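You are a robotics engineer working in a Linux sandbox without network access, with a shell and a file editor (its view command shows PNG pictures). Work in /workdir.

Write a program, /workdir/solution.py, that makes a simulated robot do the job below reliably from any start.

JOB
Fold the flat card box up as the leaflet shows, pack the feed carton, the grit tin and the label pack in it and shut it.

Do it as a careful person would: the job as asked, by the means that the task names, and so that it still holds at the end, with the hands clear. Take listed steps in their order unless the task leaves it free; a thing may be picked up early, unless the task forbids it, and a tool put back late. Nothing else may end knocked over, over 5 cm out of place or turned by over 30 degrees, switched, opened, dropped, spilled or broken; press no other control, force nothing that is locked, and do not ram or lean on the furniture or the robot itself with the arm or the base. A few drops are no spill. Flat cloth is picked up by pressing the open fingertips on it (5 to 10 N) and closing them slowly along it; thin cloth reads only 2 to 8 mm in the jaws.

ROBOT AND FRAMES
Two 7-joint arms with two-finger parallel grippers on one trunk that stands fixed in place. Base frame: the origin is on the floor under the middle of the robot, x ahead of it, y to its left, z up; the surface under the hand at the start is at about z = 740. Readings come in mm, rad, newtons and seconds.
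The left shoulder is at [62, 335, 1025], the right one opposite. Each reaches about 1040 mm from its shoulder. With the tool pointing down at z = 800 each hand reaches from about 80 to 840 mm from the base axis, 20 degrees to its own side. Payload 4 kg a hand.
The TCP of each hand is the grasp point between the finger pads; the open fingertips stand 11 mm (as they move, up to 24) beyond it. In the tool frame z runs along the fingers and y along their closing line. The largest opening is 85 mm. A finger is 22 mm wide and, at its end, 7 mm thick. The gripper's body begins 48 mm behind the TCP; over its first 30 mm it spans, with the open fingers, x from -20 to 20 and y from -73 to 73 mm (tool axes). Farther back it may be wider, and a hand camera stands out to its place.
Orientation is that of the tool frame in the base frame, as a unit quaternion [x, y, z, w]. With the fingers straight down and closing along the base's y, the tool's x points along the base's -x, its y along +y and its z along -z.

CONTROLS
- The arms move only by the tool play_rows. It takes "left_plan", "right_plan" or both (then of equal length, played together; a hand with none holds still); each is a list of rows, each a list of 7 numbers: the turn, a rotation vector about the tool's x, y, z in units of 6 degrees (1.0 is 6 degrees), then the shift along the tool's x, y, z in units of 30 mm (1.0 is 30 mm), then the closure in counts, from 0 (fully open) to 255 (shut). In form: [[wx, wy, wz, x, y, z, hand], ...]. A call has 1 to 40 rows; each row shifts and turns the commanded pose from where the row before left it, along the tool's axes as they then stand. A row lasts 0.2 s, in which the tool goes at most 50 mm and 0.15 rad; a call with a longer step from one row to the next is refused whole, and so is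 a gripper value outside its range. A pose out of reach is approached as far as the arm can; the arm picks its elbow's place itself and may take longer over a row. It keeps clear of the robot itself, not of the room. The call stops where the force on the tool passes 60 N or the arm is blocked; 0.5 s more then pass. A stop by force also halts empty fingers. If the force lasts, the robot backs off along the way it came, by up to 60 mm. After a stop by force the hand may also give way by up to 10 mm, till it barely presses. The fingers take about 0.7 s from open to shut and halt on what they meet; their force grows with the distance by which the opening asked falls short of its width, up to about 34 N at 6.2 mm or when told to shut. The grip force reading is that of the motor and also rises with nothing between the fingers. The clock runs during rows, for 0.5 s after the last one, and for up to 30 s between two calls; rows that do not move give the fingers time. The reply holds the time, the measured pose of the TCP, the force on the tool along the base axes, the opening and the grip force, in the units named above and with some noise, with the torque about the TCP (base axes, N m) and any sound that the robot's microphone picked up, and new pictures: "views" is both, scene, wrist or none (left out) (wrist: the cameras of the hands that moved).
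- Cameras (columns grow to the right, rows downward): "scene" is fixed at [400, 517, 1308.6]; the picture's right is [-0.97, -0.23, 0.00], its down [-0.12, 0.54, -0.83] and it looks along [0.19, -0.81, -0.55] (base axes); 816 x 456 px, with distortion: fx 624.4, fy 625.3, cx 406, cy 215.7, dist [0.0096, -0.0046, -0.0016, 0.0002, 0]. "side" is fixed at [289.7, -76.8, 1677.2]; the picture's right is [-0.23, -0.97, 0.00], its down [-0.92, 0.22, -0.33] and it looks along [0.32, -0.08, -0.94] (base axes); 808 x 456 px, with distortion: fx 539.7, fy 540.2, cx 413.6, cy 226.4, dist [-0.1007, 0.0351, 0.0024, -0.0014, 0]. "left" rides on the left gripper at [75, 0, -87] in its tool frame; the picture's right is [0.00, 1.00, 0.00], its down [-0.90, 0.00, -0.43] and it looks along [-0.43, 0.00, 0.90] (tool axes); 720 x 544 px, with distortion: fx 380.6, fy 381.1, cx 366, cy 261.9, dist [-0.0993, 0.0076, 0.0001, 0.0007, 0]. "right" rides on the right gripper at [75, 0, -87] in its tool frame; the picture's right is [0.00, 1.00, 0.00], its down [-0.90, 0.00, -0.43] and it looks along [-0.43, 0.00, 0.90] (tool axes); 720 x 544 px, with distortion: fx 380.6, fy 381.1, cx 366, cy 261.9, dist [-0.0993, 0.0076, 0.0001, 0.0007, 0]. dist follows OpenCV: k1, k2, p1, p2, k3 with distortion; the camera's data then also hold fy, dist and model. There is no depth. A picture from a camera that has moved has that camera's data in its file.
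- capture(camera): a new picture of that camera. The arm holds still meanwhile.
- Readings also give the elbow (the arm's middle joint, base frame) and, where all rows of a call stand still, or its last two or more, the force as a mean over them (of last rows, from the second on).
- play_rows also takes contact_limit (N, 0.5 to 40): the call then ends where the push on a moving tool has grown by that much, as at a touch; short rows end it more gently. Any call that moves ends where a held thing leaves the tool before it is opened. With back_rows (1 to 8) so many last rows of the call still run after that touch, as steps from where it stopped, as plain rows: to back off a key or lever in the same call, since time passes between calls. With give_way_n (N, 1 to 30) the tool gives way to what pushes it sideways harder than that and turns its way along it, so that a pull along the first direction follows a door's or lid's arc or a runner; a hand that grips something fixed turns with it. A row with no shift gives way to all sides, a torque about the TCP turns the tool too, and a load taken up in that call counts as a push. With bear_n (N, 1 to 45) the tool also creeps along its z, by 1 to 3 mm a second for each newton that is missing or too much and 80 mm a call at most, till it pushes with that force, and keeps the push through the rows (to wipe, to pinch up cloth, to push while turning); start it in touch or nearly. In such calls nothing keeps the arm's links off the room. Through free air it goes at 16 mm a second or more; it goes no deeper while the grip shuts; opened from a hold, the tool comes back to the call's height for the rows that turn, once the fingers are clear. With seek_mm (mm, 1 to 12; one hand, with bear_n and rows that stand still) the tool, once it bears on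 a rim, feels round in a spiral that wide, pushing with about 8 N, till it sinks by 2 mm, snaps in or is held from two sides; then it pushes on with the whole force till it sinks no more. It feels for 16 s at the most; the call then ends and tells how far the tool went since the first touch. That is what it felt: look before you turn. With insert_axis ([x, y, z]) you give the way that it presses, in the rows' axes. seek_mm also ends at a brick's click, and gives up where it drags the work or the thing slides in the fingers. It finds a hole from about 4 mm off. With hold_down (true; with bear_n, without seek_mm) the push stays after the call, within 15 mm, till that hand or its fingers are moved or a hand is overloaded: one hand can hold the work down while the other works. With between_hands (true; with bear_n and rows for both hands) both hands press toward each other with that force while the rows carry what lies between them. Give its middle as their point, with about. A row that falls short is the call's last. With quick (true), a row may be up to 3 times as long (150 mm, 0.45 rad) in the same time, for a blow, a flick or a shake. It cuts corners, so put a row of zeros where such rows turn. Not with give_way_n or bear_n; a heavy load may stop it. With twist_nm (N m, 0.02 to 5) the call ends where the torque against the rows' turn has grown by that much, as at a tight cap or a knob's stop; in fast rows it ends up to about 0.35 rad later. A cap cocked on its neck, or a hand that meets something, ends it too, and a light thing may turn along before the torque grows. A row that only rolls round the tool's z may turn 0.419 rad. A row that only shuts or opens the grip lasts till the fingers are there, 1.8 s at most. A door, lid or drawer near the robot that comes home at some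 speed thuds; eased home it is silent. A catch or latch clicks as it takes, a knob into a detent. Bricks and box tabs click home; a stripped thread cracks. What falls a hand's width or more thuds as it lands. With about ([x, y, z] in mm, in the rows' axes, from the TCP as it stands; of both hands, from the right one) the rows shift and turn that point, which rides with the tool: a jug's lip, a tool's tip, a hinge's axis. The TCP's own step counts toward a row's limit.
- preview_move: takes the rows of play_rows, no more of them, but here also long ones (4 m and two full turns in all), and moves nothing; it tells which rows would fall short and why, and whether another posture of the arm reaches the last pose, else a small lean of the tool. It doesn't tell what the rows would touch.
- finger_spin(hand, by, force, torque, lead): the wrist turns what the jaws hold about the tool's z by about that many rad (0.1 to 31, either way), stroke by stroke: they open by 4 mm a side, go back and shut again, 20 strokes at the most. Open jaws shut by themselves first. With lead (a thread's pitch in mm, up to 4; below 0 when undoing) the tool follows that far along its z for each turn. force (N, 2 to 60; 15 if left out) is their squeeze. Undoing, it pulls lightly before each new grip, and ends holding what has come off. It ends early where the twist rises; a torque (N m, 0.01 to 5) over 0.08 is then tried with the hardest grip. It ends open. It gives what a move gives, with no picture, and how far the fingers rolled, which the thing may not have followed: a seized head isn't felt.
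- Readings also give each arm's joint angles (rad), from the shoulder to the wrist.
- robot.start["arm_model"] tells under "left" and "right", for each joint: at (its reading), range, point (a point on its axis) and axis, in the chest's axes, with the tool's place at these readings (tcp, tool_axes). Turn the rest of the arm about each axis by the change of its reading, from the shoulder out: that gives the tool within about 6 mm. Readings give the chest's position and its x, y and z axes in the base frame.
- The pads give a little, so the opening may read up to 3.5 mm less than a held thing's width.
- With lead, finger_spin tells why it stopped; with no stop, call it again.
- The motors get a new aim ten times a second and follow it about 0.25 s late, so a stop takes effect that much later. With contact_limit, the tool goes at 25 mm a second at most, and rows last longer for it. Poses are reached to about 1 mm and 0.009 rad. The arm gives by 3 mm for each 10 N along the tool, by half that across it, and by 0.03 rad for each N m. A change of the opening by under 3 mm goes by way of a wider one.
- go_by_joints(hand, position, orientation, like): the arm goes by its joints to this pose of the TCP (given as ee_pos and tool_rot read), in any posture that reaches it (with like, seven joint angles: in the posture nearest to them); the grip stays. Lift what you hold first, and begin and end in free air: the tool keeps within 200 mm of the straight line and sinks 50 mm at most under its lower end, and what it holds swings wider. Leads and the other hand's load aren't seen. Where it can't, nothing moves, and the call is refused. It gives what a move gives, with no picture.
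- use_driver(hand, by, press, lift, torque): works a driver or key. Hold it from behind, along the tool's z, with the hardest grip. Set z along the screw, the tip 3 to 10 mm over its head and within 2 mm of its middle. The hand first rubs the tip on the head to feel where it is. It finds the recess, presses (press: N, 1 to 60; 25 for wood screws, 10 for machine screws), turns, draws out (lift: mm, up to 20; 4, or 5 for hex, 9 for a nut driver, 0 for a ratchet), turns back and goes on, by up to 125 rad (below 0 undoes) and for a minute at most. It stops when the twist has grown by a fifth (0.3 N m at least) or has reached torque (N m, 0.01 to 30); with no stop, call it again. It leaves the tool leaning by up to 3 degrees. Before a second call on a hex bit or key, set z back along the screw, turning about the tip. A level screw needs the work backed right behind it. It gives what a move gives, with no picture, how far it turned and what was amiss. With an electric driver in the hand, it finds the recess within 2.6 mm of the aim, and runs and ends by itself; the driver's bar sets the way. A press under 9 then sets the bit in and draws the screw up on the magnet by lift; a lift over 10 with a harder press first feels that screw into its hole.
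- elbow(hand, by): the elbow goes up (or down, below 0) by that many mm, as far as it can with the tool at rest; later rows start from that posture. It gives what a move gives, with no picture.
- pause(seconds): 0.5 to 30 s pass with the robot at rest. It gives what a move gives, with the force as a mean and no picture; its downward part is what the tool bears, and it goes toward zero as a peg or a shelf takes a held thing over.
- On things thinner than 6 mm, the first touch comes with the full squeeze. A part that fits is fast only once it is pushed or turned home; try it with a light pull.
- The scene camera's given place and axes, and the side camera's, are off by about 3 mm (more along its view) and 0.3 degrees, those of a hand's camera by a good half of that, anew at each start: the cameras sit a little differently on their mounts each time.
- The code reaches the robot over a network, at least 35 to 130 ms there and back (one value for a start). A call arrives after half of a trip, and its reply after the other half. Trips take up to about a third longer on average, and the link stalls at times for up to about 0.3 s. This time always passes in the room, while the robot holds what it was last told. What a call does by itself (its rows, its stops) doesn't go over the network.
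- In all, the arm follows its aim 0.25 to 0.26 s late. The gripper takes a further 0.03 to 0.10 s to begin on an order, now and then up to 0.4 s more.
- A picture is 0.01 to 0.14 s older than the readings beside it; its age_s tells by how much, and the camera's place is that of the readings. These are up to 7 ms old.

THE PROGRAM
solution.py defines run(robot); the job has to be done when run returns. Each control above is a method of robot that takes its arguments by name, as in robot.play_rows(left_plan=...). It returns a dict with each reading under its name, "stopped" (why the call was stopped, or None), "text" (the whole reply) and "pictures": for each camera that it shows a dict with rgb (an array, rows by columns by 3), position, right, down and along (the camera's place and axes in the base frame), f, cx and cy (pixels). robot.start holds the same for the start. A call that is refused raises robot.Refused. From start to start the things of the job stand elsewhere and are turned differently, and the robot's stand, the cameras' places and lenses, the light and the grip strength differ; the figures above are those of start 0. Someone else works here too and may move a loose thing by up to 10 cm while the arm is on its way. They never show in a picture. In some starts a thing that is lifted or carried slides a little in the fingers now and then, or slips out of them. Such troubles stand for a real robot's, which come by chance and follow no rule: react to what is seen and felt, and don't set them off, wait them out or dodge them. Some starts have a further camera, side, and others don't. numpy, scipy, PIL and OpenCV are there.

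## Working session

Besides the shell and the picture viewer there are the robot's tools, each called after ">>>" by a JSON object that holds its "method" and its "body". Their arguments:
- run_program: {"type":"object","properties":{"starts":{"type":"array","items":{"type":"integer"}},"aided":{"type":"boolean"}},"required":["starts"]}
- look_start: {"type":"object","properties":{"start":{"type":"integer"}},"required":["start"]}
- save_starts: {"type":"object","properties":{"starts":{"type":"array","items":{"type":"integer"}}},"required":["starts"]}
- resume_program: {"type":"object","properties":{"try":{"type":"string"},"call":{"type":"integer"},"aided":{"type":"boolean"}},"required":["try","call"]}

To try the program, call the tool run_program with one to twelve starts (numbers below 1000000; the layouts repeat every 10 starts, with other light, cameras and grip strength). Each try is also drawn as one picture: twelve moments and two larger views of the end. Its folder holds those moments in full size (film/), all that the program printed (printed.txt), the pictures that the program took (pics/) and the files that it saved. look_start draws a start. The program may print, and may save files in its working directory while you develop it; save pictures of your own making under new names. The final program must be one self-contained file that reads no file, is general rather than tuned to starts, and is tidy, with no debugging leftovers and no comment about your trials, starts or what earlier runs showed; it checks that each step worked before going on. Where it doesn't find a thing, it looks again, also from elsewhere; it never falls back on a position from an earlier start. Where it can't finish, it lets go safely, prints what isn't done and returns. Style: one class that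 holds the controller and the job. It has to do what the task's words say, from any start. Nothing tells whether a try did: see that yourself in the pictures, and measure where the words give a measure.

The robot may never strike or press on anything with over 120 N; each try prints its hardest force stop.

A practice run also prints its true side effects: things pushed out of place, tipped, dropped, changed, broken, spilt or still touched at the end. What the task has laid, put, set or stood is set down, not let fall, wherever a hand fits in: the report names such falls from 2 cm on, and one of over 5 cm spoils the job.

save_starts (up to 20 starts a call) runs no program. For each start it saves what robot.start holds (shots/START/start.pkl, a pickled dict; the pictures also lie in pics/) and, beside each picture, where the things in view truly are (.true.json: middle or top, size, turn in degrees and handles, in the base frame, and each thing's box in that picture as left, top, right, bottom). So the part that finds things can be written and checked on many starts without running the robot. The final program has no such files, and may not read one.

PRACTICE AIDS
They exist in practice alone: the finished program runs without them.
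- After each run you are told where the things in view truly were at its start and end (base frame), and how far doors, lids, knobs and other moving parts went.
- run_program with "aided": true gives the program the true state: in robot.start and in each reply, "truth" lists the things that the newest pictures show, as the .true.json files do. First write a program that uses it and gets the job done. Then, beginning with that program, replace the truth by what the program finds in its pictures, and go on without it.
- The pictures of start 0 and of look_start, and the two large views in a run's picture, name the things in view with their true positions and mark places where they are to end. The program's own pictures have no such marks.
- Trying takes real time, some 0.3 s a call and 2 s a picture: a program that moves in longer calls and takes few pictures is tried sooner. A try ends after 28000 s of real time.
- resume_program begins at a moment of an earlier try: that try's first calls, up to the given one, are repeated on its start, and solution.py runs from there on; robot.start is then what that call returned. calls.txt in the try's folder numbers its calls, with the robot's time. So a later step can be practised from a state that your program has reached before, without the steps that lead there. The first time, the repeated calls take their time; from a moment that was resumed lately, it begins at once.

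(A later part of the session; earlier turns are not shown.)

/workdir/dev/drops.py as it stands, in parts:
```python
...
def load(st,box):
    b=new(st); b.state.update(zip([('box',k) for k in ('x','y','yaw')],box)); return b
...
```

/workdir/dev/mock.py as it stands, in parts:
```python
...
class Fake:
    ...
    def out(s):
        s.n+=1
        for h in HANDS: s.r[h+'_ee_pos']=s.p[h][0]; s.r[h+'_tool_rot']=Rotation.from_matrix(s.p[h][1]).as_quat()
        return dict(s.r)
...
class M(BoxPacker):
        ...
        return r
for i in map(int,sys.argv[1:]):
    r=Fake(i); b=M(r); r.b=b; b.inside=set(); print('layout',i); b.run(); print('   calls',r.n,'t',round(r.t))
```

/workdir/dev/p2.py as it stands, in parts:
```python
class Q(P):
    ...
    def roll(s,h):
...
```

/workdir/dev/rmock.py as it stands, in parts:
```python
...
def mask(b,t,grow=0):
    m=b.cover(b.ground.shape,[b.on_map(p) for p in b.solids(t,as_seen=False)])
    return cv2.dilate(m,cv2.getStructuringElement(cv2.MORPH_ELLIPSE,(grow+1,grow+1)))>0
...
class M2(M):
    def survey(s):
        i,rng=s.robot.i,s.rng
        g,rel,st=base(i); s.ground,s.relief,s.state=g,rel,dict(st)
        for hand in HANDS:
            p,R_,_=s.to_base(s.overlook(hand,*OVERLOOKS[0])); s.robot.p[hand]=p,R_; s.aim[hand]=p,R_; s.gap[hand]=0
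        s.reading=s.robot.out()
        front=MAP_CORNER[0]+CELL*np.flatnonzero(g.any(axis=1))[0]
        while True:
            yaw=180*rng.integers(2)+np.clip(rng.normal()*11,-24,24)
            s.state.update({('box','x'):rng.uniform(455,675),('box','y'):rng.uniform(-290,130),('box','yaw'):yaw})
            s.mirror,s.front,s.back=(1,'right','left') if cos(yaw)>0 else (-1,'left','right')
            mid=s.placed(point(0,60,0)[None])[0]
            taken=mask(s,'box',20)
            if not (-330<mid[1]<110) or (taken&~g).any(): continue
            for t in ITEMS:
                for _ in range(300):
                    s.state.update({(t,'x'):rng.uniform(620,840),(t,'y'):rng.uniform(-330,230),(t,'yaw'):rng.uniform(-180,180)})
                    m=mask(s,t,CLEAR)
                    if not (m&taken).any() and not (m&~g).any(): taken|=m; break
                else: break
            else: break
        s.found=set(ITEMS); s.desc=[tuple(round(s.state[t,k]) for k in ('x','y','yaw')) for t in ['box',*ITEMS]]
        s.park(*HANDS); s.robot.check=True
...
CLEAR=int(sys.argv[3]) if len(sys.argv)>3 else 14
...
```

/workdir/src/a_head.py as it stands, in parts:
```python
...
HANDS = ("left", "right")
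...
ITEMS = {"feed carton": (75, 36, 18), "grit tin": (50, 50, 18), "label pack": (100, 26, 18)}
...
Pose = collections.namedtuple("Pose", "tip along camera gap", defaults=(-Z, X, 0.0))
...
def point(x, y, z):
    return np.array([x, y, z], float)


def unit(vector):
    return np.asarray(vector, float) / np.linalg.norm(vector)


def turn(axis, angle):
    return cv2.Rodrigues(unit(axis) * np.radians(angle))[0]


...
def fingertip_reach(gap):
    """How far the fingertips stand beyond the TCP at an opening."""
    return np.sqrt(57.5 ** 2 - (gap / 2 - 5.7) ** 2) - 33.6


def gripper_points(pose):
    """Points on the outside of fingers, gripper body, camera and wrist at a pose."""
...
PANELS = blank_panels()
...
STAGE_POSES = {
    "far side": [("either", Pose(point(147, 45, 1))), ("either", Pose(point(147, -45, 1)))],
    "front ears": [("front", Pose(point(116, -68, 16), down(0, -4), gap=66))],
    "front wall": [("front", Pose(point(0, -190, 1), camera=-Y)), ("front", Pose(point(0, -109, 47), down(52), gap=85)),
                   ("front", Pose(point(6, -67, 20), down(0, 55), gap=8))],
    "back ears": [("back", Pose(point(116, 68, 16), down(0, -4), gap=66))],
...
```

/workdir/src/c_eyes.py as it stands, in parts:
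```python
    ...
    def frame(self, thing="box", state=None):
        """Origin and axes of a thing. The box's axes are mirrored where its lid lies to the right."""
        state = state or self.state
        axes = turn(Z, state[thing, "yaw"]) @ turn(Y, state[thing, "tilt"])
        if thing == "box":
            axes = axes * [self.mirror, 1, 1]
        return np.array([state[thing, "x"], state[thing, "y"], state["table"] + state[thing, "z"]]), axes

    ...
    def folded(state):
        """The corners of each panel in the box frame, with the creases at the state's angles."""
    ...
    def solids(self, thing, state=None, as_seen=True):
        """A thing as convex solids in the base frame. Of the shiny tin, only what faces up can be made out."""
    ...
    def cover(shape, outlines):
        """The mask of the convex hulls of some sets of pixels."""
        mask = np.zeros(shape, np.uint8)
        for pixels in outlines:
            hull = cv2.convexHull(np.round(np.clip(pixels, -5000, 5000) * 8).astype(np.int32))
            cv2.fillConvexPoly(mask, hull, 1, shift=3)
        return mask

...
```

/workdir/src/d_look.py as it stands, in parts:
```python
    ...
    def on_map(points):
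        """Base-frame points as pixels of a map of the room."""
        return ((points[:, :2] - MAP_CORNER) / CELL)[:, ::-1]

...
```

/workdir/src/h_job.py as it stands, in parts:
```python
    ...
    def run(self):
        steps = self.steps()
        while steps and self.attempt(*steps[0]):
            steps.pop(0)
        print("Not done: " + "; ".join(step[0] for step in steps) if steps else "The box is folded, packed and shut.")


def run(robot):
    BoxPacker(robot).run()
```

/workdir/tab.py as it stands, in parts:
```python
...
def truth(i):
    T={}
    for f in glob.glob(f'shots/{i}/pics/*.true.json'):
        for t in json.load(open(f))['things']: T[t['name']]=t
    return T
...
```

```bash
cd /workdir && python3 - <<'EOF'
s=open('dev/rmock.py').read()
s=s.replace("rng.uniform(455,675)","front+rng.uniform(145,290)").replace("taken=mask(s,'box',20)","taken=mask(s,'box',0)")
s=s.replace("if not (-330<mid[1]<110) or (taken&~g).any(): continue","if not (-330<mid[1]<80) or mid[0]>690 or (mask(s,'box',10)&~g).any(): continue")
s=s.replace("m=mask(s,t,CLEAR)\n                    if not (m&taken).any() and not (m&~g).any(): taken|=m; break","m=mask(s,t,CLEAR)\n                    if not (m&taken).any() and not (mask(s,t,16)&~g).any(): taken|=m; break")
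s=s.replace("else 14","else 10")
open('dev/rmock.py','w').write(s)
EOF
(OMP_NUM_THREADS=1 timeout 550 python3 dev/rmock.py 0 40 > /tmp/rm0.txt 2>&1 &) ; OMP_NUM_THREADS=1 timeout 550 python3 dev/rmock.py 40 80 > /tmp/rm1.txt 2>&1; sleep 5; cat /tmp/rm0.txt /tmp/rm1.txt | cut -c1-330
```

```text
0 [(490, -252, 4), (693, 53, 33), (685, -44, -1), (742, -113, 92)] moves 2 
       locking the front wall {'right': [273.0, 668.0]}
       folding the back wall {'right': [262.0, 555.0]}
       folding the far wing {'right': [262.0, 461.0]}
       packing the feed carton {'right': [262.0, 482.0]}
       packing the grit tin {'right': [262.0, 709.0]}
       packing the label pack {'right': [262.0, 710.0]}
       raising the lid {'right': [262.0, 355.0]}
       shutting the lid {'right': [262.0, 426.0]}
       HITS {('folding the back wall', 'room', 'left'): 6, ('raising the lid', 'room', 'left'): 6, ('shutting the lid', 'room', 'left'): 17}
1 [(578, 58, 190), (727, 219, 166), (779, -27, -80), (761, 147, 33)] moves 1 
       folding the far side {'left': [366.0, 729.0]}
2 [(676, -9, -3), (668, -274, -166), (753, -267, -173), (833, 199, -92)] moves 2 
       folding the far side {'right': [401.0, 733.0]}
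       folding the far wing {'left': [349.0, 723.0]}
       packing the grit tin {'right': [441.0, 742.0]}
       HITS {('raising the lid', 'room', 'left'): 12, ('shutting the lid', 'room', 'left'): 24}
3 [(633, -45, 156), (755, -220, -115), (794, -300, -47), (728, 146, 167)] moves 1 
       folding the far side {'right': [344.0, 723.0]}
4 [(570, 47, 162), (766, -255, -1), (729, -50, 165), (697, -205, 8)] moves 2 ok
5 [(540, -170, 165), (814, -294, 65), (719, 117, -95), (722, -206, 51)] moves 1 ok
6 [(619, -133, 20), (837, 24, 63), (835, 133, 103), (681, 171, -50)] moves 2 ok
7 [(677, -195, 183), (686, 159, -178), (801, 116, -12), (691, 91, -171)] moves 1 
       packing the grit tin {'left': [390.0, 737.0]}
8 [(561, 41, 165), (702, -270, -8), (673, -186, -113), (744, 64, -93)] moves 1 
       folding the far back ear {'right': [394.0, 744.0]}
9 [(528, -86, 176), (682, 108, 176), (679, -235, 96), (703, -299, -135)] moves 1 
       folding the far front ear {'left': [401.0, 740.0]}
10 [(583, -227, 172), (652, 88, -130), (721, 48, 66), (671, -26, 167)] moves 2 
       HITS {('folding the near front ear', 'slide label pack', ''): 8}
11 [(604, -278, 15), (653, 190, -155), (701, -44, 59), (767, -43, 114)] moves 1 
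       folding the far front ear {'right': [547.0, 726.0]}
       folding the near back ear {'right': [252.0, 547.0]}
       raising the lid's flap {'right': [254.0, 500.0]}
       folding the back wall {'right': [236.0, 520.0]}
       folding the far wing {'right': [250.0, 500.0]}
       packing the feed carton {'right': [254.0, 520.0]}
       packing the grit tin {'right': [254.0, 697.0]}
       raising the lid {'right': [236.0, 305.0]}
       shutting the lid {'right': [254.0, 451.0]}
       HITS {('folding the far front ear', 'room', 'right'): 21, ('folding the inner wall', 'room', 'right'): 136, ('locking the front wall', 'room', 'right'): 110}
12 [(628, -182, 5), (824, -185, -112), (768, 200, 152), (821, 78, 36)] moves 3 
       folding the far side {'right': [401.0, 733.0]}
       folding the far wing {'left': [349.0, 740.0]}
       HITS {('raising the lid', 'room', 'left'): 9, ('shutting the lid', 'room', 'left'): 24}
13 [(635, -180, 156), (621, 180, 175), (716, 128, -33), (691, 43, -27)] moves 1 
       folding the far front ear {'left': [403.0, 730.0]}
       packing the grit tin {'left': [403.0, 755.0]}
14 [(595, 30, 176), (784, -294, 53), (782, -107, 3), (655, -313, 154)] moves 1 
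       folding the far side {'left': [392.0, 724.0]}
15 [(486, 12, 184), (696, -74, 171), (827, -320, 140), (706, -200, 12)] moves 1 ok
16 [(579, -144, 187), (808, -305, 109), (772, 207, 175), (681, 205, -72)] moves 1 ok
17 [(646, -135, 184), (754, 82, -174), (699, 153, -54), (820, -320, -68)] moves 1 
       folding the far side {'right': [406.0, 733.0]}
18 [(597, -19, 22), (760, -259, 45), (793, -326, 152), (648, -320, -111)] moves 1 
       folding the far side {'right': [392.0, 724.0]}
       HITS {('shutting the lid', 'room', 'left'): 3}
19 [(505, -265, 191), (688, 72, 101), (739, -155, 150), (715, -83, 53)] moves 1 
       packing the label pack {'right': [455.0, 722.0]}
20 [(481, -71, 193), (710, -290, -144), (703, -185, 42), (659, 88, -91)] moves 1 
       folding the near wing {'right': [262.0, 351.0]}
21 [(620, -253, 17), (759, 219, -28), (645, 207, 63), (724, 96, 38)] moves 1 
       folding the far side {'right': [558.0, 738.0]}
       folding the far front ear {'right': [558.0, 744.0]}
       locking the front wall {'right': [328.0, 728.0]}
       HITS {('folding the inner wall', 'room', 'right'): 16, ('locking the front wall', 'room', 'right'): 46}
22 [(674, -247, -5), (701, 182, -40), (827, 70, 80), (808, 206, -30)] moves 3 
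       folding the far side {'right': [422.0, 727.0]}
       packing the grit tin {'right': [512.0, 725.0]}
       HITS {('raising the lid', 'room', 'left'): 9, ('shutting the lid', 'room', 'left'): 24}
23 [(536, -242, 2), (764, 148, -107), (668, 71, -11), (720, -161, -40)] moves 2 
       folding the back wall {'right': [247.0, 574.0]}
       folding the far wing {'right': [252.0, 472.0]}
       packing the feed carton {'right': [252.0, 493.0]}
       packing the label pack {'right': [252.0, 703.0]}
       raising the lid {'right': [247.0, 328.0]}
       shutting the lid {'right': [252.0, 431.0]}
24 [(598, -77, 4), (777, 81, -150), (794, -148, 126), (792, -251, 83)] moves 1 
       locking the front wall {'right': [272.0, 523.0]}
       folding the far back ear {'left': [366.0, 731.0]}
       HITS {('shutting the lid', 'room', 'left'): 3}
25 [(496, -135, 180), (711, -119, -130), (739, -287, 154), (693, 173, -115)] moves 1 
       folding the far front ear {'left': [390.0, 729.0]}
26 [(645, -24, 15), (819, -195, 150), (780, 192, 162), (706, -294, 45)] moves 1 
       folding the far back ear {'left': [424.0, 743.0]}
27 [(583, -154, 9), (786, -180, 104), (719, 32, 142), (833, -322, -23)] moves 1 
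       folding the far back ear {'left': [432.0, 736.0]}
       HITS {('shutting the lid', 'room', 'left'): 3}
28 [(563, 78, 183), (831, -282, -58), (736, 199, 62), (643, -271, -167)] moves 1 
       folding the back wall {'left': [274.0, 563.0]}
       raising the lid {'left': [274.0, 346.0]}
29 [(540, -179, 181), (704, -317, -94), (729, -177, 94), (655, 39, -95)] moves 1 
       folding the far front ear {'left': [401.0, 743.0]}
30 [(567, -274, 7), (728, 83, 101), (736, -156, -148), (702, -29, -80)] moves 2 
       folding the far back ear {'left': [376.0, 727.0]}
       folding the back wall {'right': [240.0, 563.0]}
       folding the far wing {'right': [246.0, 464.0]}
       packing the feed carton {'right': [246.0, 485.0]}
       packing the grit tin {'right': [246.0, 718.0]}
       packing the label pack {'right': [246.0, 715.0]}
       raising the lid {'right': [240.0, 320.0]}
       shutting the lid {'right': [246.0, 422.0]}
       HITS {('folding the back wall', 'room', 'left'): 4, ('raising the lid', 'room', 'left'): 4, ('shutting the lid', 'room', 'left'): 17}
31 [(615, -92, 183), (659, 218, -71), (750, 221, 74), (836, -200, -29)] moves 1 
       folding the far side {'right': [368.0, 729.0]}
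32 [(668, -154, 188), (771, 214, 168), (768, 135, -15), (646, 191, -82)] moves 1 
       folding the far side {'right': [454.0, 731.0]}
       folding the far back ear {'right': [488.0, 723.0]}
       folding the far wing {'right': [488.0, 729.0]}
33 [(649, -183, 174), (674, 121, 119), (772, 98, -111), (825, -303, -36)] moves 1 
       folding the far front ear {'left': [393.0, 725.0]}
       packing the grit tin {'left': [393.0, 744.0]}
34 [(625, -215, 185), (622, 149, 30), (624, 37, -37), (728, 198, -174)] moves 2 
       raising the lid's flap {'left': [407.0, 723.0]}
       folding the back wall {'left': [382.0, 736.0]}
35 [(607, -140, 173), (693, 149, -86), (782, -313, -77), (634, 91, -55)] moves 1 
       folding the far front ear {'left': [403.0, 730.0]}
36 [(639, -65, 12), (813, -192, -129), (787, 185, 48), (656, -282, -9)] moves 1 
       folding the far back ear {'left': [424.0, 743.0]}
37 [(600, -236, 11), (776, -222, -78), (731, 23, -36), (796, 9, -101)] moves 3 
       locking the front wall {'right': [272.0, 523.0]}
       folding the far back ear {'left': [366.0, 731.0]}
       HITS {('raising the lid', 'room', 'left'): 4, ('shutting the lid', 'room', 'left'): 10}
38 [(650, -273, 2), (668, 136, 8), (757, 26, -110), (837, -229, -58)] moves 2 
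40 [(600, -265, 168), (694, 7, 83), (666, 105, 107), (758, 67, 87)] moves 1 
       HITS {('folding the far side', 'room', 'right'): 18, ('folding the far wing', 'room', 'right'): 6}
41 [(535, 57, 183), (753, -140, 44), (781, 152, -58), (824, -297, 95)] moves 0 
       folding the far back ear {'right': [380.0, 729.0]}
42 [(678, -134, 180), (824, 31, 116), (634, 133, 47), (710, 148, -96)] moves 1 
       folding the far side {'right': [454.0, 725.0]}
       folding the far wing {'right': [491.0, 727.0]}
       packing the grit tin {'left': [378.0, 726.0]}
43 [(557, -173, -1), (748, -284, 14), (720, -9, 108), (768, 39, 118)] moves 1 
       locking the front wall {'right': [254.0, 519.0]}
       folding the far back ear {'left': [373.0, 744.0]}
       HITS {('folding the back wall', 'room', 'left'): 6, ('raising the lid', 'room', 'left'): 6, ('shutting the lid', 'room', 'left'): 17}
44 [(639, -222, 9), (770, 100, -76), (774, -24, 166), (669, 206, 146)] moves 1 
       locking the front wall {'right': [272.0, 523.0]}
       folding the far back ear {'left': [366.0, 731.0]}
       HITS {('shutting the lid', 'room', 'left'): 3}
45 [(576, 51, 173), (630, -299, -137), (775, -305, 72), (719, -205, 40)] moves 1 ok
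46 [(605, -29, 193), (825, -282, 47), (791, -44, 89), (818, 18, 177)] moves 1 
       folding the far side {'right': [432.0, 733.0]}
47 [(632, -246, 1), (785, 114, 19), (801, 12, -24), (827, 211, -174)] moves 3 
       locking the front wall {'right': [272.0, 523.0]}
       folding the far back ear {'left': [366.0, 731.0]}
       HITS {('raising the lid', 'room', 'left'): 4, ('shutting the lid', 'room', 'left'): 10}
48 [(590, 2, 15), (643, -282, -9), (767, 68, 86), (798, -323, -133)] moves 1 
       folding the far side {'right': [392.0, 724.0]}
       HITS {('shutting the lid', 'room', 'left'): 3}
49 [(519, 12, 180), (674, -299, 25), (735, 164, 15), (733, 49, 61)] moves 1 
       packing the label pack {'left': [429.0, 722.0]}
50 [(557, -263, 198), (742, -105, -84), (674, -79, -61), (638, 94, -152)] moves 1 ok
51 [(554, -197, -7), (793, -209, 110), (781, -94, -3), (748, 82, 38)] moves 1 
       HITS {('shutting the lid', 'room', 'left'): 3}
52 [(684, -118, 173), (789, 184, 30), (684, 184, -115), (821, 109, -126)] moves 1 
       folding the far side {'right': [454.0, 731.0]}
       folding the far back ear {'right': [488.0, 723.0]}
       folding the far wing {'right': [488.0, 729.0]}
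53 [(628, -167, 15), (731, 168, 177), (636, 173, 9), (754, 64, -40)] moves 1 
       locking the front wall {'right': [254.0, 519.0]}
       folding the far back ear {'left': [373.0, 744.0]}
       HITS {('folding the back wall', 'room', 'left'): 6, ('raising the lid', 'room', 'left'): 6, ('shutting the lid', 'room', 'left'): 17}
54 [(527, -47, -2), (724, 69, -128), (644, -316, -76), (756, 203, 163)] moves 1 
       raising the lid's flap {'right': [258.0, 501.0]}
       folding the back wall {'right': [246.0, 520.0]}
       folding the far wing {'right': [257.0, 501.0]}
       packing the feed carton {'right': [258.0, 520.0]}
       packing the grit tin {'right': [258.0, 608.0]}
       raising the lid {'right': [246.0, 319.0]}
       shutting the lid {'right': [258.0, 453.0]}
55 [(574, 6, 166), (828, -292, -3), (695, -284, 170), (633, -316, -69)] moves 1 ok
56 [(599, -35, 184), (778, -102, 93), (804, 130, 142), (727, 225, 87)] moves 1 
       folding the far side {'right': [432.0, 733.0]}
57 [(685, -211, 177), (759, 73, -93), (679, 147, 39), (633, 47, 142)] moves 1 
       packing the grit tin {'left': [399.0, 747.0]}
       HITS {('folding the far side', 'slide label pack', ''): 9}
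58 [(535, -162, -8), (738, -179, 162), (770, -279, -122), (668, 209, 151)] moves 1 ok
59 [(481, -77, 186), (687, -197, -179), (671, 17, 80), (700, -95, 10)] moves 1 ok
60 [(539, -202, 8), (715, -268, -74), (692, 116, 41), (697, 24, -29)] moves 3 
       locking the front wall {'right': [273.0, 676.0]}
       folding the far back ear {'left': [390.0, 733.0]}
       folding the back wall {'right': [221.0, 544.0]}
       folding the far wing {'right': [234.0, 460.0]}
       packing the feed carton {'right': [236.0, 679.0]}
       raising the lid {'right': [221.0, 291.0]}
       shutting the lid {'right': [236.0, 414.0]}
61 [(614, 8, 4), (829, -222, 67), (764, -196, -13), (625, -264, 70)] moves 1 
       folding the far side {'right': [392.0, 724.0]}
       HITS {('shutting the lid', 'room', 'left'): 3}
62 [(644, -161, 178), (715, 136, 50), (819, 59, 40), (806, -142, 82)] moves 1 
       folding the far side {'right': [454.0, 731.0]}
       folding the far back ear {'right': [488.0, 723.0]}
       folding the far wing {'right': [488.0, 729.0]}
63 [(542, -136, 194), (729, -57, -115), (727, 116, 125), (791, -310, -52)] moves 0 
       folding the far front ear {'left': [410.0, 732.0]}
       folding the back wall {'left': [379.0, 729.0]}
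       packing the feed carton {'left': [410.0, 729.0]}
       packing the grit tin {'left': [410.0, 725.0]}
64 [(525, -156, 178), (809, -283, 175), (712, -19, 70), (630, 208, 21)] moves 1 ok
65 [(519, -194, 2), (729, -120, 128), (700, -19, 180), (716, 101, -170)] moves 1 
       packing the feed carton {'right': [483.0, 723.0]}
       HITS {('shutting the lid', 'room', 'left'): 3}
66 [(576, -28, 174), (724, 145, -143), (794, -33, -130), (781, -201, -60)] moves 1 
       folding the far side {'right': [368.0, 733.0]}
67 [(640, -165, 180), (808, 212, 79), (694, 67, -77), (813, -242, -81)] moves 1 
       packing the grit tin {'left': [380.0, 728.0]}
68 [(613, -27, 9), (651, -248, 51), (744, 149, 107), (786, -215, 3)] moves 1 
       folding the far side {'right': [392.0, 724.0]}
       HITS {('shutting the lid', 'room', 'left'): 3}
69 [(583, -61, 162), (716, -325, 64), (741, 154, 10), (707, -249, 24)] moves 1 ok
70 [(529, -203, 15), (621, 109, -96), (720, -201, -102), (667, 18, 159)] moves 4 
       folding the far wing {'right': [272.0, 494.0]}
       packing the feed carton {'right': [272.0, 465.0]}
       packing the grit tin {'right': [272.0, 693.0]}
       raising the lid {'right': [240.0, 320.0]}
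       shutting the lid {'right': [246.0, 422.0]}
       HITS {('raising the lid', 'room', 'left'): 4, ('shutting the lid', 'room', 'left'): 17}
71 [(627, -23, 186), (766, 180, -105), (829, -234, 41), (622, 223, -74)] moves 1 
       folding the far side {'right': [368.0, 723.0]}
72 [(658, -49, 165), (820, -135, 66), (657, 210, -138), (831, -257, 71)] moves 1 
       folding the far side {'right': [394.0, 731.0]}
       folding the far back ear {'right': [488.0, 723.0]}
       folding the far wing {'right': [488.0, 729.0]}
73 [(622, -257, 169), (691, 121, -139), (827, -321, -126), (636, 49, 141)] moves 1 
       folding the far front ear {'left': [405.0, 728.0]}
       folding the back wall {'left': [376.0, 723.0]}
       packing the feed carton {'left': [405.0, 723.0]}
       packing the label pack {'left': [405.0, 725.0]}
74 [(628, -74, 197), (760, 158, 48), (715, 218, 112), (792, -74, 102)] moves 1 
       folding the far side {'left': [392.0, 724.0]}
75 [(561, -3, 184), (651, 222, 178), (738, -92, -14), (721, 117, 93)] moves 1 ok
76 [(664, 13, 199), (779, 179, -59), (673, -314, 19), (783, -302, 10)] moves 1 
       folding the far back ear {'right': [424.0, 743.0]}
77 [(600, -150, -6), (787, 8, -133), (776, -240, 136), (724, 167, 97)] moves 2 
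       locking the front wall {'right': [272.0, 523.0]}
       folding the far back ear {'left': [366.0, 731.0]}
78 [(590, 62, 184), (776, 156, -96), (824, -266, -24), (706, -292, -125)] moves 1 
       folding the far side {'left': [392.0, 724.0]}
79 [(599, -275, -8), (653, 135, -8), (743, 1, -123), (727, 118, -114)] moves 1 
       locking the front wall {'right': [265.0, 581.0]}
       packing the label pack {'left': [340.0, 722.0]}
       HITS {('folding the far side', 'room', 'right'): 12, ('shutting the lid', 'room', 'left'): 10}
```

```bash
cd /workdir && cat > dev/maps.py <<'EOF'
import sys; A=sys.argv; sys.argv=['x']
exec(open('/workdir/dev/mock.py').read().split("for i in map(int,sys.argv")[0])
ims=[]
for i in range(10):
    r=Fake(i); b=M(r); r.b=b; b.inside=set(); b.survey()
    im=cv2.applyColorMap(np.clip(b.relief*1.5,0,255).astype(np.uint8),cv2.COLORMAP_JET); im[b.ground]=(200,200,200)
    for t in ['box',*ITEMS]:
        im[b.cover(b.ground.shape,[b.on_map(p) for p in b.solids(t,as_seen=False)])>0]=(60,120,170) if t=='box' else (0,120,0)
    for f in glob.glob(f'shots/{i}/pics/*.true.json'):
        d=json.load(open(f)); d=d if isinstance(d,list) else d.get('things',d)
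        for t in d:
            if 'box' not in t['name'] and t['name'] not in ITEMS:
                m=t.get('middle',t.get('top')); sz=t['size']
                c=np.array([(x*sz[0]/2,y*sz[1]/2,0) for x,y in((1,1),(1,-1),(-1,-1),(-1,1))])@turn(Z,t.get('turn',t.get('turned',0))).T+m
                cv2.polylines(im,[np.round(b.on_map(c)).astype(np.int32)],True,(0,0,255),2); last=t
    for y in range(-600,501,200): cv2.line(im,(int((y+760)/2),0),(int((y+760)/2),420),(0,0,0),1)
    for x in range(400,1001,200): cv2.line(im,(0,(x-200)//2),(660,(x-200)//2),(0,0,0),1)
    im=im[::-1,::-1].copy(); cv2.putText(im,str(i),(10,30),0,1,(255,255,255),2); ims.append(cv2.resize(im,None,fx=.6,fy=.6,interpolation=cv2.INTER_AREA))
print(last)
ims+=[ims[0]*0]*2
cv2.imwrite('/tmp/maps.png',np.vstack([np.hstack(ims[i:i+3]) for i in range(0,12,3)]))
EOF
python3 dev/maps.py
```

```text
Traceback (most recent call last):
  File "/workdir/dev/maps.py", line 14, in <module>
    c=np.array([(x*sz[0]/2,y*sz[1]/2,0) for x,y in((1,1),(1,-1),(-1,-1),(-1,1))])@turn(Z,t.get('turn',t.get('turned',0))).T+m
      ~~~~~~~~~~~~~~~~~~~~~~~~~~~~~~~~~~~~~~~~~~~~~~~~~~~~~~~~~~~~~~~~~~~~~~~~~~~~~~~~~~~~~~~~~~~~~~~~~~~~~~~~~~~~~~~~~~~~~^~
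TypeError: unsupported operand type(s) for +: 'float' and 'NoneType'
```

View /tmp/maps.png

```text
The path /tmp/maps.png does not exist. Please provide a valid path.
```

```bash
cd /workdir && cat tab.py; python3 - <<'EOF'
import json,glob
for i in range(10):
    seen={}
    for f in glob.glob(f'/workdir/shots/{i}/pics/*.true.json'):
        d=json.load(open(f)); d=d if isinstance(d,list) else d.get('things',d)
        for t in d:
            if 'box' not in t['name'] and t['name'] not in ('feed carton','grit tin','label pack'): seen[t['name']]={k:v for k,v in t.items() if k not in('name','box')}
    print(i,seen)
EOF
```

```text
import json,pickle,glob
import numpy as np
def truth(i):
    T={}
    for f in glob.glob(f'shots/{i}/pics/*.true.json'):
        for t in json.load(open(f))['things']: T[t['name']]=t
    return T
if __name__=='__main__':
  for i in range(20):
    T=truth(i); s=pickle.load(open(f'shots/{i}/start.pkl','rb'))
    b=T['flat card box']
    print(i,b['centre'],b['size'],b['yaw'],'|',[(n[:4],T[n]['centre'],T[n]['yaw'],T[n]['size']) for n in ('feed carton','grit tin','label pack') if n in T], s['left_ee_pos'],s['right_ee_pos'],s['chest position'],s['chest axes'][0])
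  names=set()
  for i in range(20): names|=set(truth(i))
  print(names)
  for i in range(10):
    T=truth(i); b=T['flat card box']; c=np.array(b['centre']); a=np.radians(b['yaw']); R=np.array([[np.cos(a),-np.sin(a),0],[np.sin(a),np.cos(a),0],[0,0,1]])
    if i in (0,2,3,4):
      print('start',i)
      for n,t in sorted(T.items()):
        if 'pivot' in t: print('  ',n, 'c',np.round((np.array(t['centre'])-c)@R,0),'piv',np.round((np.array(t['pivot'])-c)@R,0),'ax',np.round(np.array(t['axis'])@R,1),t['now'],t['shut_open'])
0 {}
1 {}
2 {}
3 {}
4 {}
5 {}
6 {'red tray': {'centre': [590.0, 465.0, 760.0], 'size': [200.0, 220.0, 40.0], 'yaw': -90.0, 'tilt': 0, 'foot_top_z': [740.0, 780.0]}}
7 {'red tray': {'centre': [590.0, 415.0, 760.0], 'size': [200.0, 220.0, 40.0], 'yaw': -90.0, 'tilt': 0, 'foot_top_z': [740.0, 780.0]}}
8 {}
9 {'red tray': {'centre': [490.0, 365.0, 760.0], 'size': [200.0, 220.0, 40.0], 'yaw': -90.0, 'tilt': 0, 'foot_top_z': [740.0, 780.0]}}
```

```bash
cd /workdir && grep -ho "red tray middle[^;]*" -r runs/*/printed.txt 2>/dev/null | sort | uniq -c | head; python3 - <<'EOF'
s=open('/workdir/dev/maps.py').read()
a=s.index("    for f in glob"); b=s.index("    for y in range(-600")
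s=s[:a]+"""    T={2:(640,465),3:(540,365),4:(540,415),6:(590,465),7:(590,415),8:(540,465),9:(490,365)}
    if i in T:
        c=np.array([(x*110+T[i][0],y*100+T[i][1],0) for x,y in((1,1),(1,-1),(-1,-1),(-1,1))]); cv2.polylines(im,[np.round(b.on_map(c)).astype(np.int32)],True,(0,0,255),2)
"""+s[b:]
s=s.replace("print(last)\n","")
open('/workdir/dev/maps.py','w').write(s)
EOF
python3 dev/maps.py
```

```text
(no output)
```

View /tmp/maps.png

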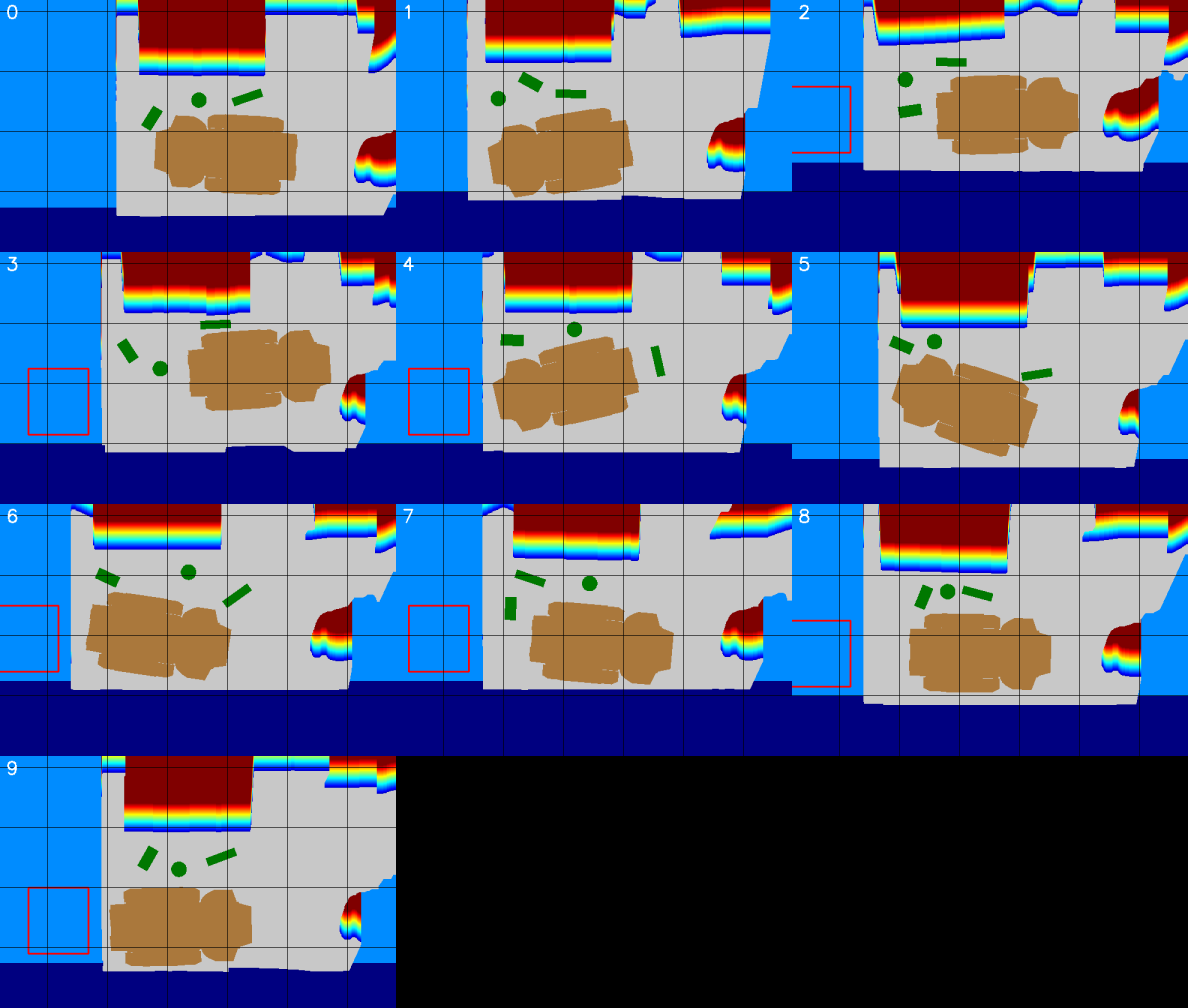

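```bash
cd /workdir && python3 - <<'EOF'
import cv2,numpy as np,glob
ims=[]
for i in (0,1,2,7):
    f=sorted(glob.glob(f'runs/049_start{i}/pics/00[6-9]_right.png'))[0]; ims.append(cv2.resize(cv2.imread(f),None,fx=.8,fy=.8))
cv2.imwrite('/tmp/a.png',np.vstack([np.hstack(ims[:2]),np.hstack(ims[2:])]))
EOF
python3 dev/mock.py 0 1 2 3 4 5 6 7 8 9 | grep -v Grasp | cut -c1-150
```

```text
layout 0
      place far side [ 510. -280.  384.] 0.4
   locking the front wall {'right': [260.0, 675.0]}
      place back ears [ 440. -182.  348.] 0.2
   folding the near back ear {'right': [267.0, 518.0]}
   folding the far back ear {'left': [375.0, 742.0]}
   raising the lid's flap {'right': [268.0, 449.0]}
   folding the back wall {'right': [268.0, 470.0]}
   folding the far wing {'right': [268.0, 449.0]}
   packing the feed carton {'right': [268.0, 470.0]}
   packing the grit tin {'right': [268.0, 705.0]}
   packing the label pack {'right': [268.0, 679.0]}
   raising the lid {'right': [268.0, 369.0]}
   shutting the lid {'right': [268.0, 419.0]}
The box is folded, packed and shut.
   calls 236 t 601
layout 1
      place wings [530. -42.   0.] 0.4
The box is folded, packed and shut.
   calls 225 t 573
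layout 2
      place far side [550. -56. 198.] 0.3
   folding the far side {'right': [454.0, 731.0]}
   folding the far back ear {'right': [488.0, 723.0]}
   folding the far wing {'right': [488.0, 729.0]}
The box is folded, packed and shut.
   calls 233 t 594
layout 3
      place far side [ 530. -154.  192.] 0.6
   folding the far front ear {'left': [414.0, 736.0]}
   folding the back wall {'left': [382.0, 733.0]}
   packing the feed carton {'left': [414.0, 733.0]}
   packing the grit tin {'left': [414.0, 729.0]}
The box is folded, packed and shut.
   calls 234 t 598
layout 4
      place far side [530. -84.   0.] 0.6
   locking the front wall {'right': [272.0, 523.0]}
   folding the far back ear {'left': [366.0, 731.0]}
   packing the feed carton {'left': [366.0, 724.0]}
The box is folded, packed and shut.
   calls 229 t 582
layout 5
      place front wall [520. -70. 360.] 0.4
   locking the front wall {'right': [275.0, 517.0]}
The box is folded, packed and shut.
   calls 229 t 583
layout 6
      place far side [530.  56. 192.] 0.5
   folding the far back ear {'right': [424.0, 743.0]}
The box is folded, packed and shut.
   calls 229 t 582
layout 7
      place far side [550. -28. 186.] 0.6
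   folding the far side {'right': [374.0, 733.0]}
The box is folded, packed and shut.
   calls 233 t 588
layout 8
   folding the far side {'right': [365.0, 725.0]}
   packing the feed carton {'left': [380.0, 722.0]}
The box is folded, packed and shut.
   calls 226 t 574
layout 9
      place front wall [530. -28. 168.] 0.4
The box is folded, packed and shut.
   calls 229 t 578
```

View /tmp/a.png

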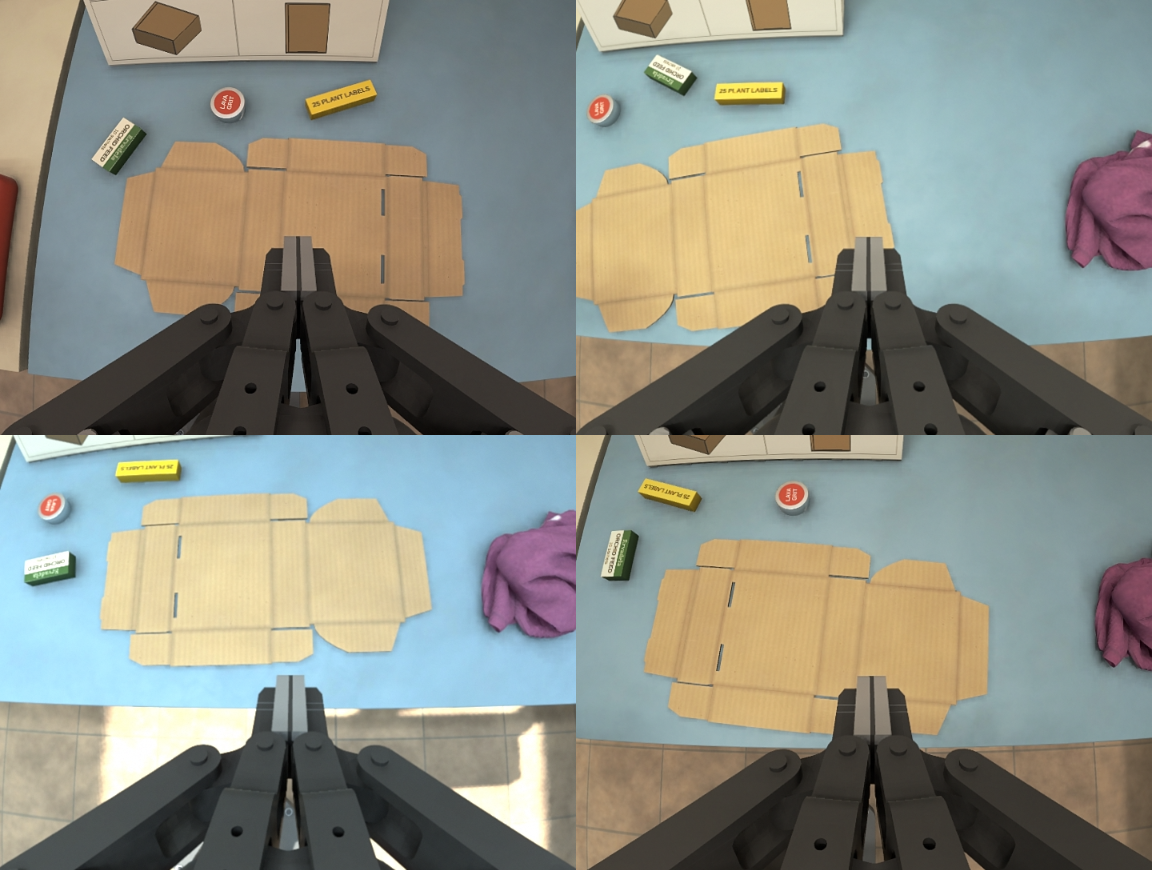

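```bash
cd /workdir && cat > dev/envel.py <<'EOF'
import sys; sys.argv=['x']
exec(open('/workdir/dev/mock.py').read().split("for i in map(int,sys.argv")[0])
REC=[]
class F3(Fake):
    def play_rows(s,**k):
        for h in HANDS:
            for row in k.get(h+'_plan',[]):
                super().play_rows(**{h+'_plan':[row]}); b=s.b
                if b.ground is not None:
                    p,R_=s.p[h]; gap=float(np.clip(85.5-row[6]*0.335,0,85)); o,ax=b.frame()
                    f=sys._getframe(1); names=[]
                    while f: names.append(f.f_code.co_name); f=f.f_back
                    names=[n for n in names if n not in('follow','move','<module>','run','attempt','set_gap')]
                    REC.append((s.step,'front' if h==b.front else 'back',Pose((p+R_[:,2]*fingertip_reach(gap)-o)@ax,R_[:,2]@ax,R_[:,0]@ax,gap),'<'.join(names[:2])))
        return s.out()
class M3(M):
    def attempt(s,name,*a): s.robot.step=name; return super().attempt(name,*a)
    def make_room(s,*a,**k): pass
r=F3(8); b=M3(r); r.b=b; b.inside=set(); b.run()
ST={'far side':['far side'],'front ears':['front ear'],'front wall':['inner wall','front wall'],'back ears':['back ear'],'flap':["lid's flap"],'lid':['back wall','raising the lid','shutting'],'wings':['wing']}
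for st,keys in ST.items():
    rec=[x for x in REC if any(k in x[0] for k in keys) and not(st=='lid' and 'flap' in x[0])]
    have=np.vstack([gripper_points(p) for _,p in STAGE_POSES[st]]+[np.linspace(part,np.roll(part,1,axis=0),9).reshape(-1,3)*[1,1,0] for part in b.folded(dict.fromkeys(PANELS,0.)).values() if 0])
    print('==',st,len(rec))
    for top in (20,46,90):
        for d,n in ((X,'+X'),(Y,'+Y'),(-Y,'-Y'),(unit(X+Y),'+X+Y'),(unit(X-Y),'+X-Y')):
            ext=lambda pts: (pts[pts[:,2]<top]@d).max(initial=-999)
            best=max(rec,key=lambda x:ext(gripper_points(x[2]))); e=ext(gripper_points(best[2]))
            if e>ext(have)+5 and e>100: print(f'  z<{top} {n}: {e:.0f} have {ext(have):.0f}',best[0][-14:],best[1],best[3],best[2].tip,np.round(best[2].along*100),round(best[2].gap))
    for role in ('front','back'):
        w=lambda p:p.tip-333*p.along
        R2=[x for x in rec if x[1]==role]
        for nm,sh in (('near',point(-480,-335 if role=='front' else 335,285)),):
            for lab,RR in (('all',R2),('work',[x for x in R2 if not x[3].startswith('travel')])):
                if not RR: continue
                for off in (0,200):
                    s2=sh+ (off if role=='front' else -off)*Y
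                    lo=min(RR,key=lambda x:np.linalg.norm(w(x[2])-s2)); hi=max(RR,key=lambda x:np.linalg.norm(w(x[2])-s2))
                    hv=[np.linalg.norm(w(p)-s2) for ro,p in STAGE_POSES[st] if ro in(role,'either')] or [0]
                    if lab=='work': print(f'   {role} off{off} {lab}: min {np.linalg.norm(w(lo[2])-s2):.0f} ({min(hv):.0f}) {lo[3]} {lo[2].tip} | max {np.linalg.norm(w(hi[2])-s2):.0f} ({max(hv):.0f}) {hi[3]} {hi[2].tip}')
EOF
python3 dev/envel.py | grep -v Grasp | cut -c1-220
```

```text
   folding the far side {'right': [365.0, 725.0]}
   packing the feed carton {'left': [380.0, 722.0]}
The box is folded, packed and shut.
== far side 131
  z<20 +Y: 145 have 59 g the far side back let_go<hold_floor [ 0.  45.   5.9] [  0. -71. -71.] 0
  z<20 -Y: 145 have 59 g the far side front hold<hold_floor [ -0.  -45.    5.9] [ -0.  71. -71.] 0
  z<46 +Y: 145 have 71 g the far side back let_go<hold_floor [ 0.  45.   5.9] [  0. -71. -71.] 0
  z<46 -Y: 145 have 71 g the far side front travel<hold [ -0.  -45.   22.9] [ -0.  71. -71.] 0
  z<90 +Y: 196 have 107 g the far side back let_go<hold_floor [ 0.  45.   5.9] [  0. -71. -71.] 0
  z<90 -Y: 196 have 107 g the far side front hold<hold_floor [ -0.  -45.    5.9] [ -0.  71. -71.] 0
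   front off0 work: min 484 (693) hold<hold_floor [ -0.  -45.   17.3] | max 485 (735) hold<hold_floor [ -0.  -45.    5.9]
   front off200 work: min 503 (635) hold<hold_floor [ -0.  -45.   17.3] | max 503 (654) hold<hold_floor [ -0.  -45.    5.9]
   back off0 work: min 484 (693) let_go<hold_floor [ 0.  45.  25.9] | max 719 (735) lift_edge<raise_panel [147.  -45.   39.4]
   back off200 work: min 502 (635) let_go<hold_floor [ 0.  45.  25.9] | max 654 (654) lift_edge<raise_panel [147.  -45.   39.4]
== front ears 165
  z<20 +Y: 145 have -28 near front ear back hold<hold_floor [-0.  45.   5.9] [ -0. -71. -71.] 0
  z<20 -Y: 145 have 108 near front ear front let_go<hold_floor [ -0.  -45.    5.9] [ -0.  71. -71.] 0
  z<20 +X+Y: 117 have 70 near front ear back hold<hold_floor [-0.  45.   5.9] [ -0. -71. -71.] 0
  z<46 +Y: 145 have -14 near front ear back travel<hold [-0.  45.  22.9] [ -0. -71. -71.] 0
  z<46 -Y: 145 have 122 near front ear front let_go<hold_floor [ -0.  -45.    5.9] [ -0.  71. -71.] 0
  z<46 +X+Y: 117 have 83 near front ear back travel<hold [-0.  45.  22.9] [ -0. -71. -71.] 0
  z<90 +Y: 196 have -3 near front ear back hold<hold_floor [-0.  45.   5.9] [ -0. -71. -71.] 0
  z<90 -Y: 196 have 133 near front ear front let_go<hold_floor [ -0.  -45.    5.9] [ -0.  71. -71.] 0
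  z<90 +X+Y: 183 have 97 near front ear back hold<hold_floor [-0.  45.   5.9] [ -0. -71. -71.] 0
   front off0 work: min 428 (677) fold_ear [-115.5  -68.5   14. ] | max 694 (677) fold_ear [119.2 -68.5  49.2]
   front off200 work: min 342 (626) fold_ear [-115.5  -68.5   14. ] | max 645 (626) fold_ear [119.2 -68.5  49.2]
   back off0 work: min 484 (0) hold<hold_floor [-0.  45.  17.3] | max 485 (0) hold<hold_floor [-0.  45.   5.9]
   back off200 work: min 503 (0) hold<hold_floor [-0.  45.  17.3] | max 503 (0) hold<hold_floor [-0.  45.   5.9]
== front wall 280
  z<90 -Y: 243 have 219 the front wall front travel<roll_over [  -0.  -133.8   83.5] [ -0.  79. -62.] 85
   front off0 work: min 342 (350) fold_front_wall [  6.3 -68.3 101. ] | max 555 (504) roll_over<fold_front_wall [ -0. -67.  28.]
   front off200 work: min 224 (236) fold_front_wall [  6.3 -68.3 101. ] | max 541 (536) roll_over<fold_front_wall [  -0.  -121.3   65.5]
== back ears 177
  z<20 +Y: 145 have 108  near back ear back let_go<hold_front_wall [-0.  45.   5.9] [ -0. -71. -71.] 0
  z<46 +Y: 145 have 122  near back ear back let_go<hold_front_wall [-0.  45.   5.9] [ -0. -71. -71.] 0
  z<90 +Y: 196 have 133  near back ear back let_go<hold_front_wall [-0.  45.   5.9] [ -0. -71. -71.] 0
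  z<90 -Y: 165 have -3  near back ear front hold<hold_front_wall [ -0.  -64.5  54.9] [ -0.  71. -71.] 0
  z<90 +X-Y: 131 have 97  near back ear front hold<hold_front_wall [ -0.  -64.5  60.6] [ -0.  71. -71.] 0
   front off0 work: min 481 (0) hold<hold_front_wall [ -0.  -64.5  54.9] | max 482 (0) hold<hold_front_wall [ -0.  -64.5  66.3]
   front off200 work: min 508 (0) hold<hold_front_wall [ -0.  -64.5  54.9] | max 508 (0) hold<hold_front_wall [ -0.  -64.5  66.3]
   back off0 work: min 428 (677) fold_ear [-115.5   68.5   14. ] | max 694 (677) fold_ear [119.2  68.5  49.2]
   back off200 work: min 342 (626) fold_ear [-115.5   68.5   14. ] | max 645 (626) fold_ear [119.2  68.5  49.2]
== flap 129
  z<90 -Y: 165 have -73 the lid's flap front let_go<hold_lid [ -0.  -64.5  74.9] [ -0.  71. -71.] 0
  z<90 +X-Y: 131 have -37 the lid's flap front let_go<hold_lid [ -0.  -64.5  54.9] [ -0.  71. -71.] 0
   front off0 work: min 481 (607) let_go<hold_lid [ -0.  -64.5  54.9] | max 607 (607) hold<hold_lid [ -0. 160.  15.]
   front off200 work: min 508 (510) let_go<hold_lid [ -0.  -64.5  54.9] | max 511 (510) hold<hold_lid [ -0. 160.  15.]
   back off0 work: min 483 (483) lift_edge<raise_panel [  0.  310.5  -0.3] | max 493 (483) overbend<raise_flap [  0.  252.3  30. ]
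   back off200 work: min 500 (514) overbend<raise_flap [  0.  252.3  30. ] | max 521 (514) lift_edge<raise_panel [  0.  311.5  33.2]
== lid 331
  z<46 +Y: 359 have 313 utting the lid back swing_lid_over<shut_lid [  0.  258.4  55.2] [ -0. -87. -50.] 0
  z<46 +X+Y: 268 have 236 utting the lid back swing_lid_over<shut_lid [  0.  258.4  55.2] [ -0. -87. -50.] 0
  z<90 +Y: 415 have 381 utting the lid back swing_lid_over<shut_lid [  0.  246.9  48.4] [ -0. -87. -50.] 0
  z<90 -Y: 208 have 173 utting the lid front tuck_flap<shut_lid [  -0.  -107.4   77.9] [ -0.  83. -56.] 0
  z<90 +X+Y: 322 have 314 utting the lid back swing_lid_over<shut_lid [  0.  223.7  34.9] [ -0. -87. -50.] 0
   front off0 work: min 481 (486) work<tuck_flap [ -0.  -39.3  82.7] | max 608 (486) let_go<hold_front_wall [ -0.  160.   23.6]
   front off200 work: min 487 (535) work<tuck_flap [ -0.  -57.3  45.4] | max 549 (535) swing_lid_over<shut_lid [  -0. -100.   66.]
   back off0 work: min 480 (516) tuck_flap<shut_lid [  0. 100.  50.] | max 655 (655) lead_lid<lift_by_flap [  0.   26.2 196.5]
   back off200 work: min 485 (564) lead_lid<fold_back_wall [  0.  248.7  20.9] | max 636 (643) swing_lid_over<shut_lid [  0.  258.4  55.2]
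== wings 218
  z<46 -Y: 164 have -98 g the far wing front let_go<hold_lid [  0.  -64.5  56.2] [ -0.  88. -47.] 0
  z<46 +X-Y: 130 have -30 g the far wing front let_go<hold_lid [  0.  -64.5  56.2] [ -0.  88. -47.] 0
  z<90 -Y: 172 have -73 g the far wing front let_go<hold_lid [  0.  -64.5  56.2] [ -0.  88. -47.] 0
  z<90 +X-Y: 192 have -9 g the far wing front let_go<hold_lid [  0.  -64.5  56.2] [ -0.  88. -47.] 0
   front off0 work: min 483 (607) let_go<hold_lid [  0.  -64.5  76.2] | max 607 (607) hold<hold_lid [ -0. 160.  15.]
   front off200 work: min 510 (510) hold<hold_lid [ -0.  160.    3.6] | max 534 (510) let_go<hold_lid [  0.  -64.5  56.2]
   back off0 work: min 345 (354) lift_edge<raise_panel [-135.   210.     3.7] | max 633 (620) lift_edge<raise_panel [135.  210.   33.2]
   back off200 work: min 363 (372) lift_edge<raise_panel [-135.   210.     3.7] | max 644 (631) lift_edge<raise_panel [135.  210.   33.2]
```

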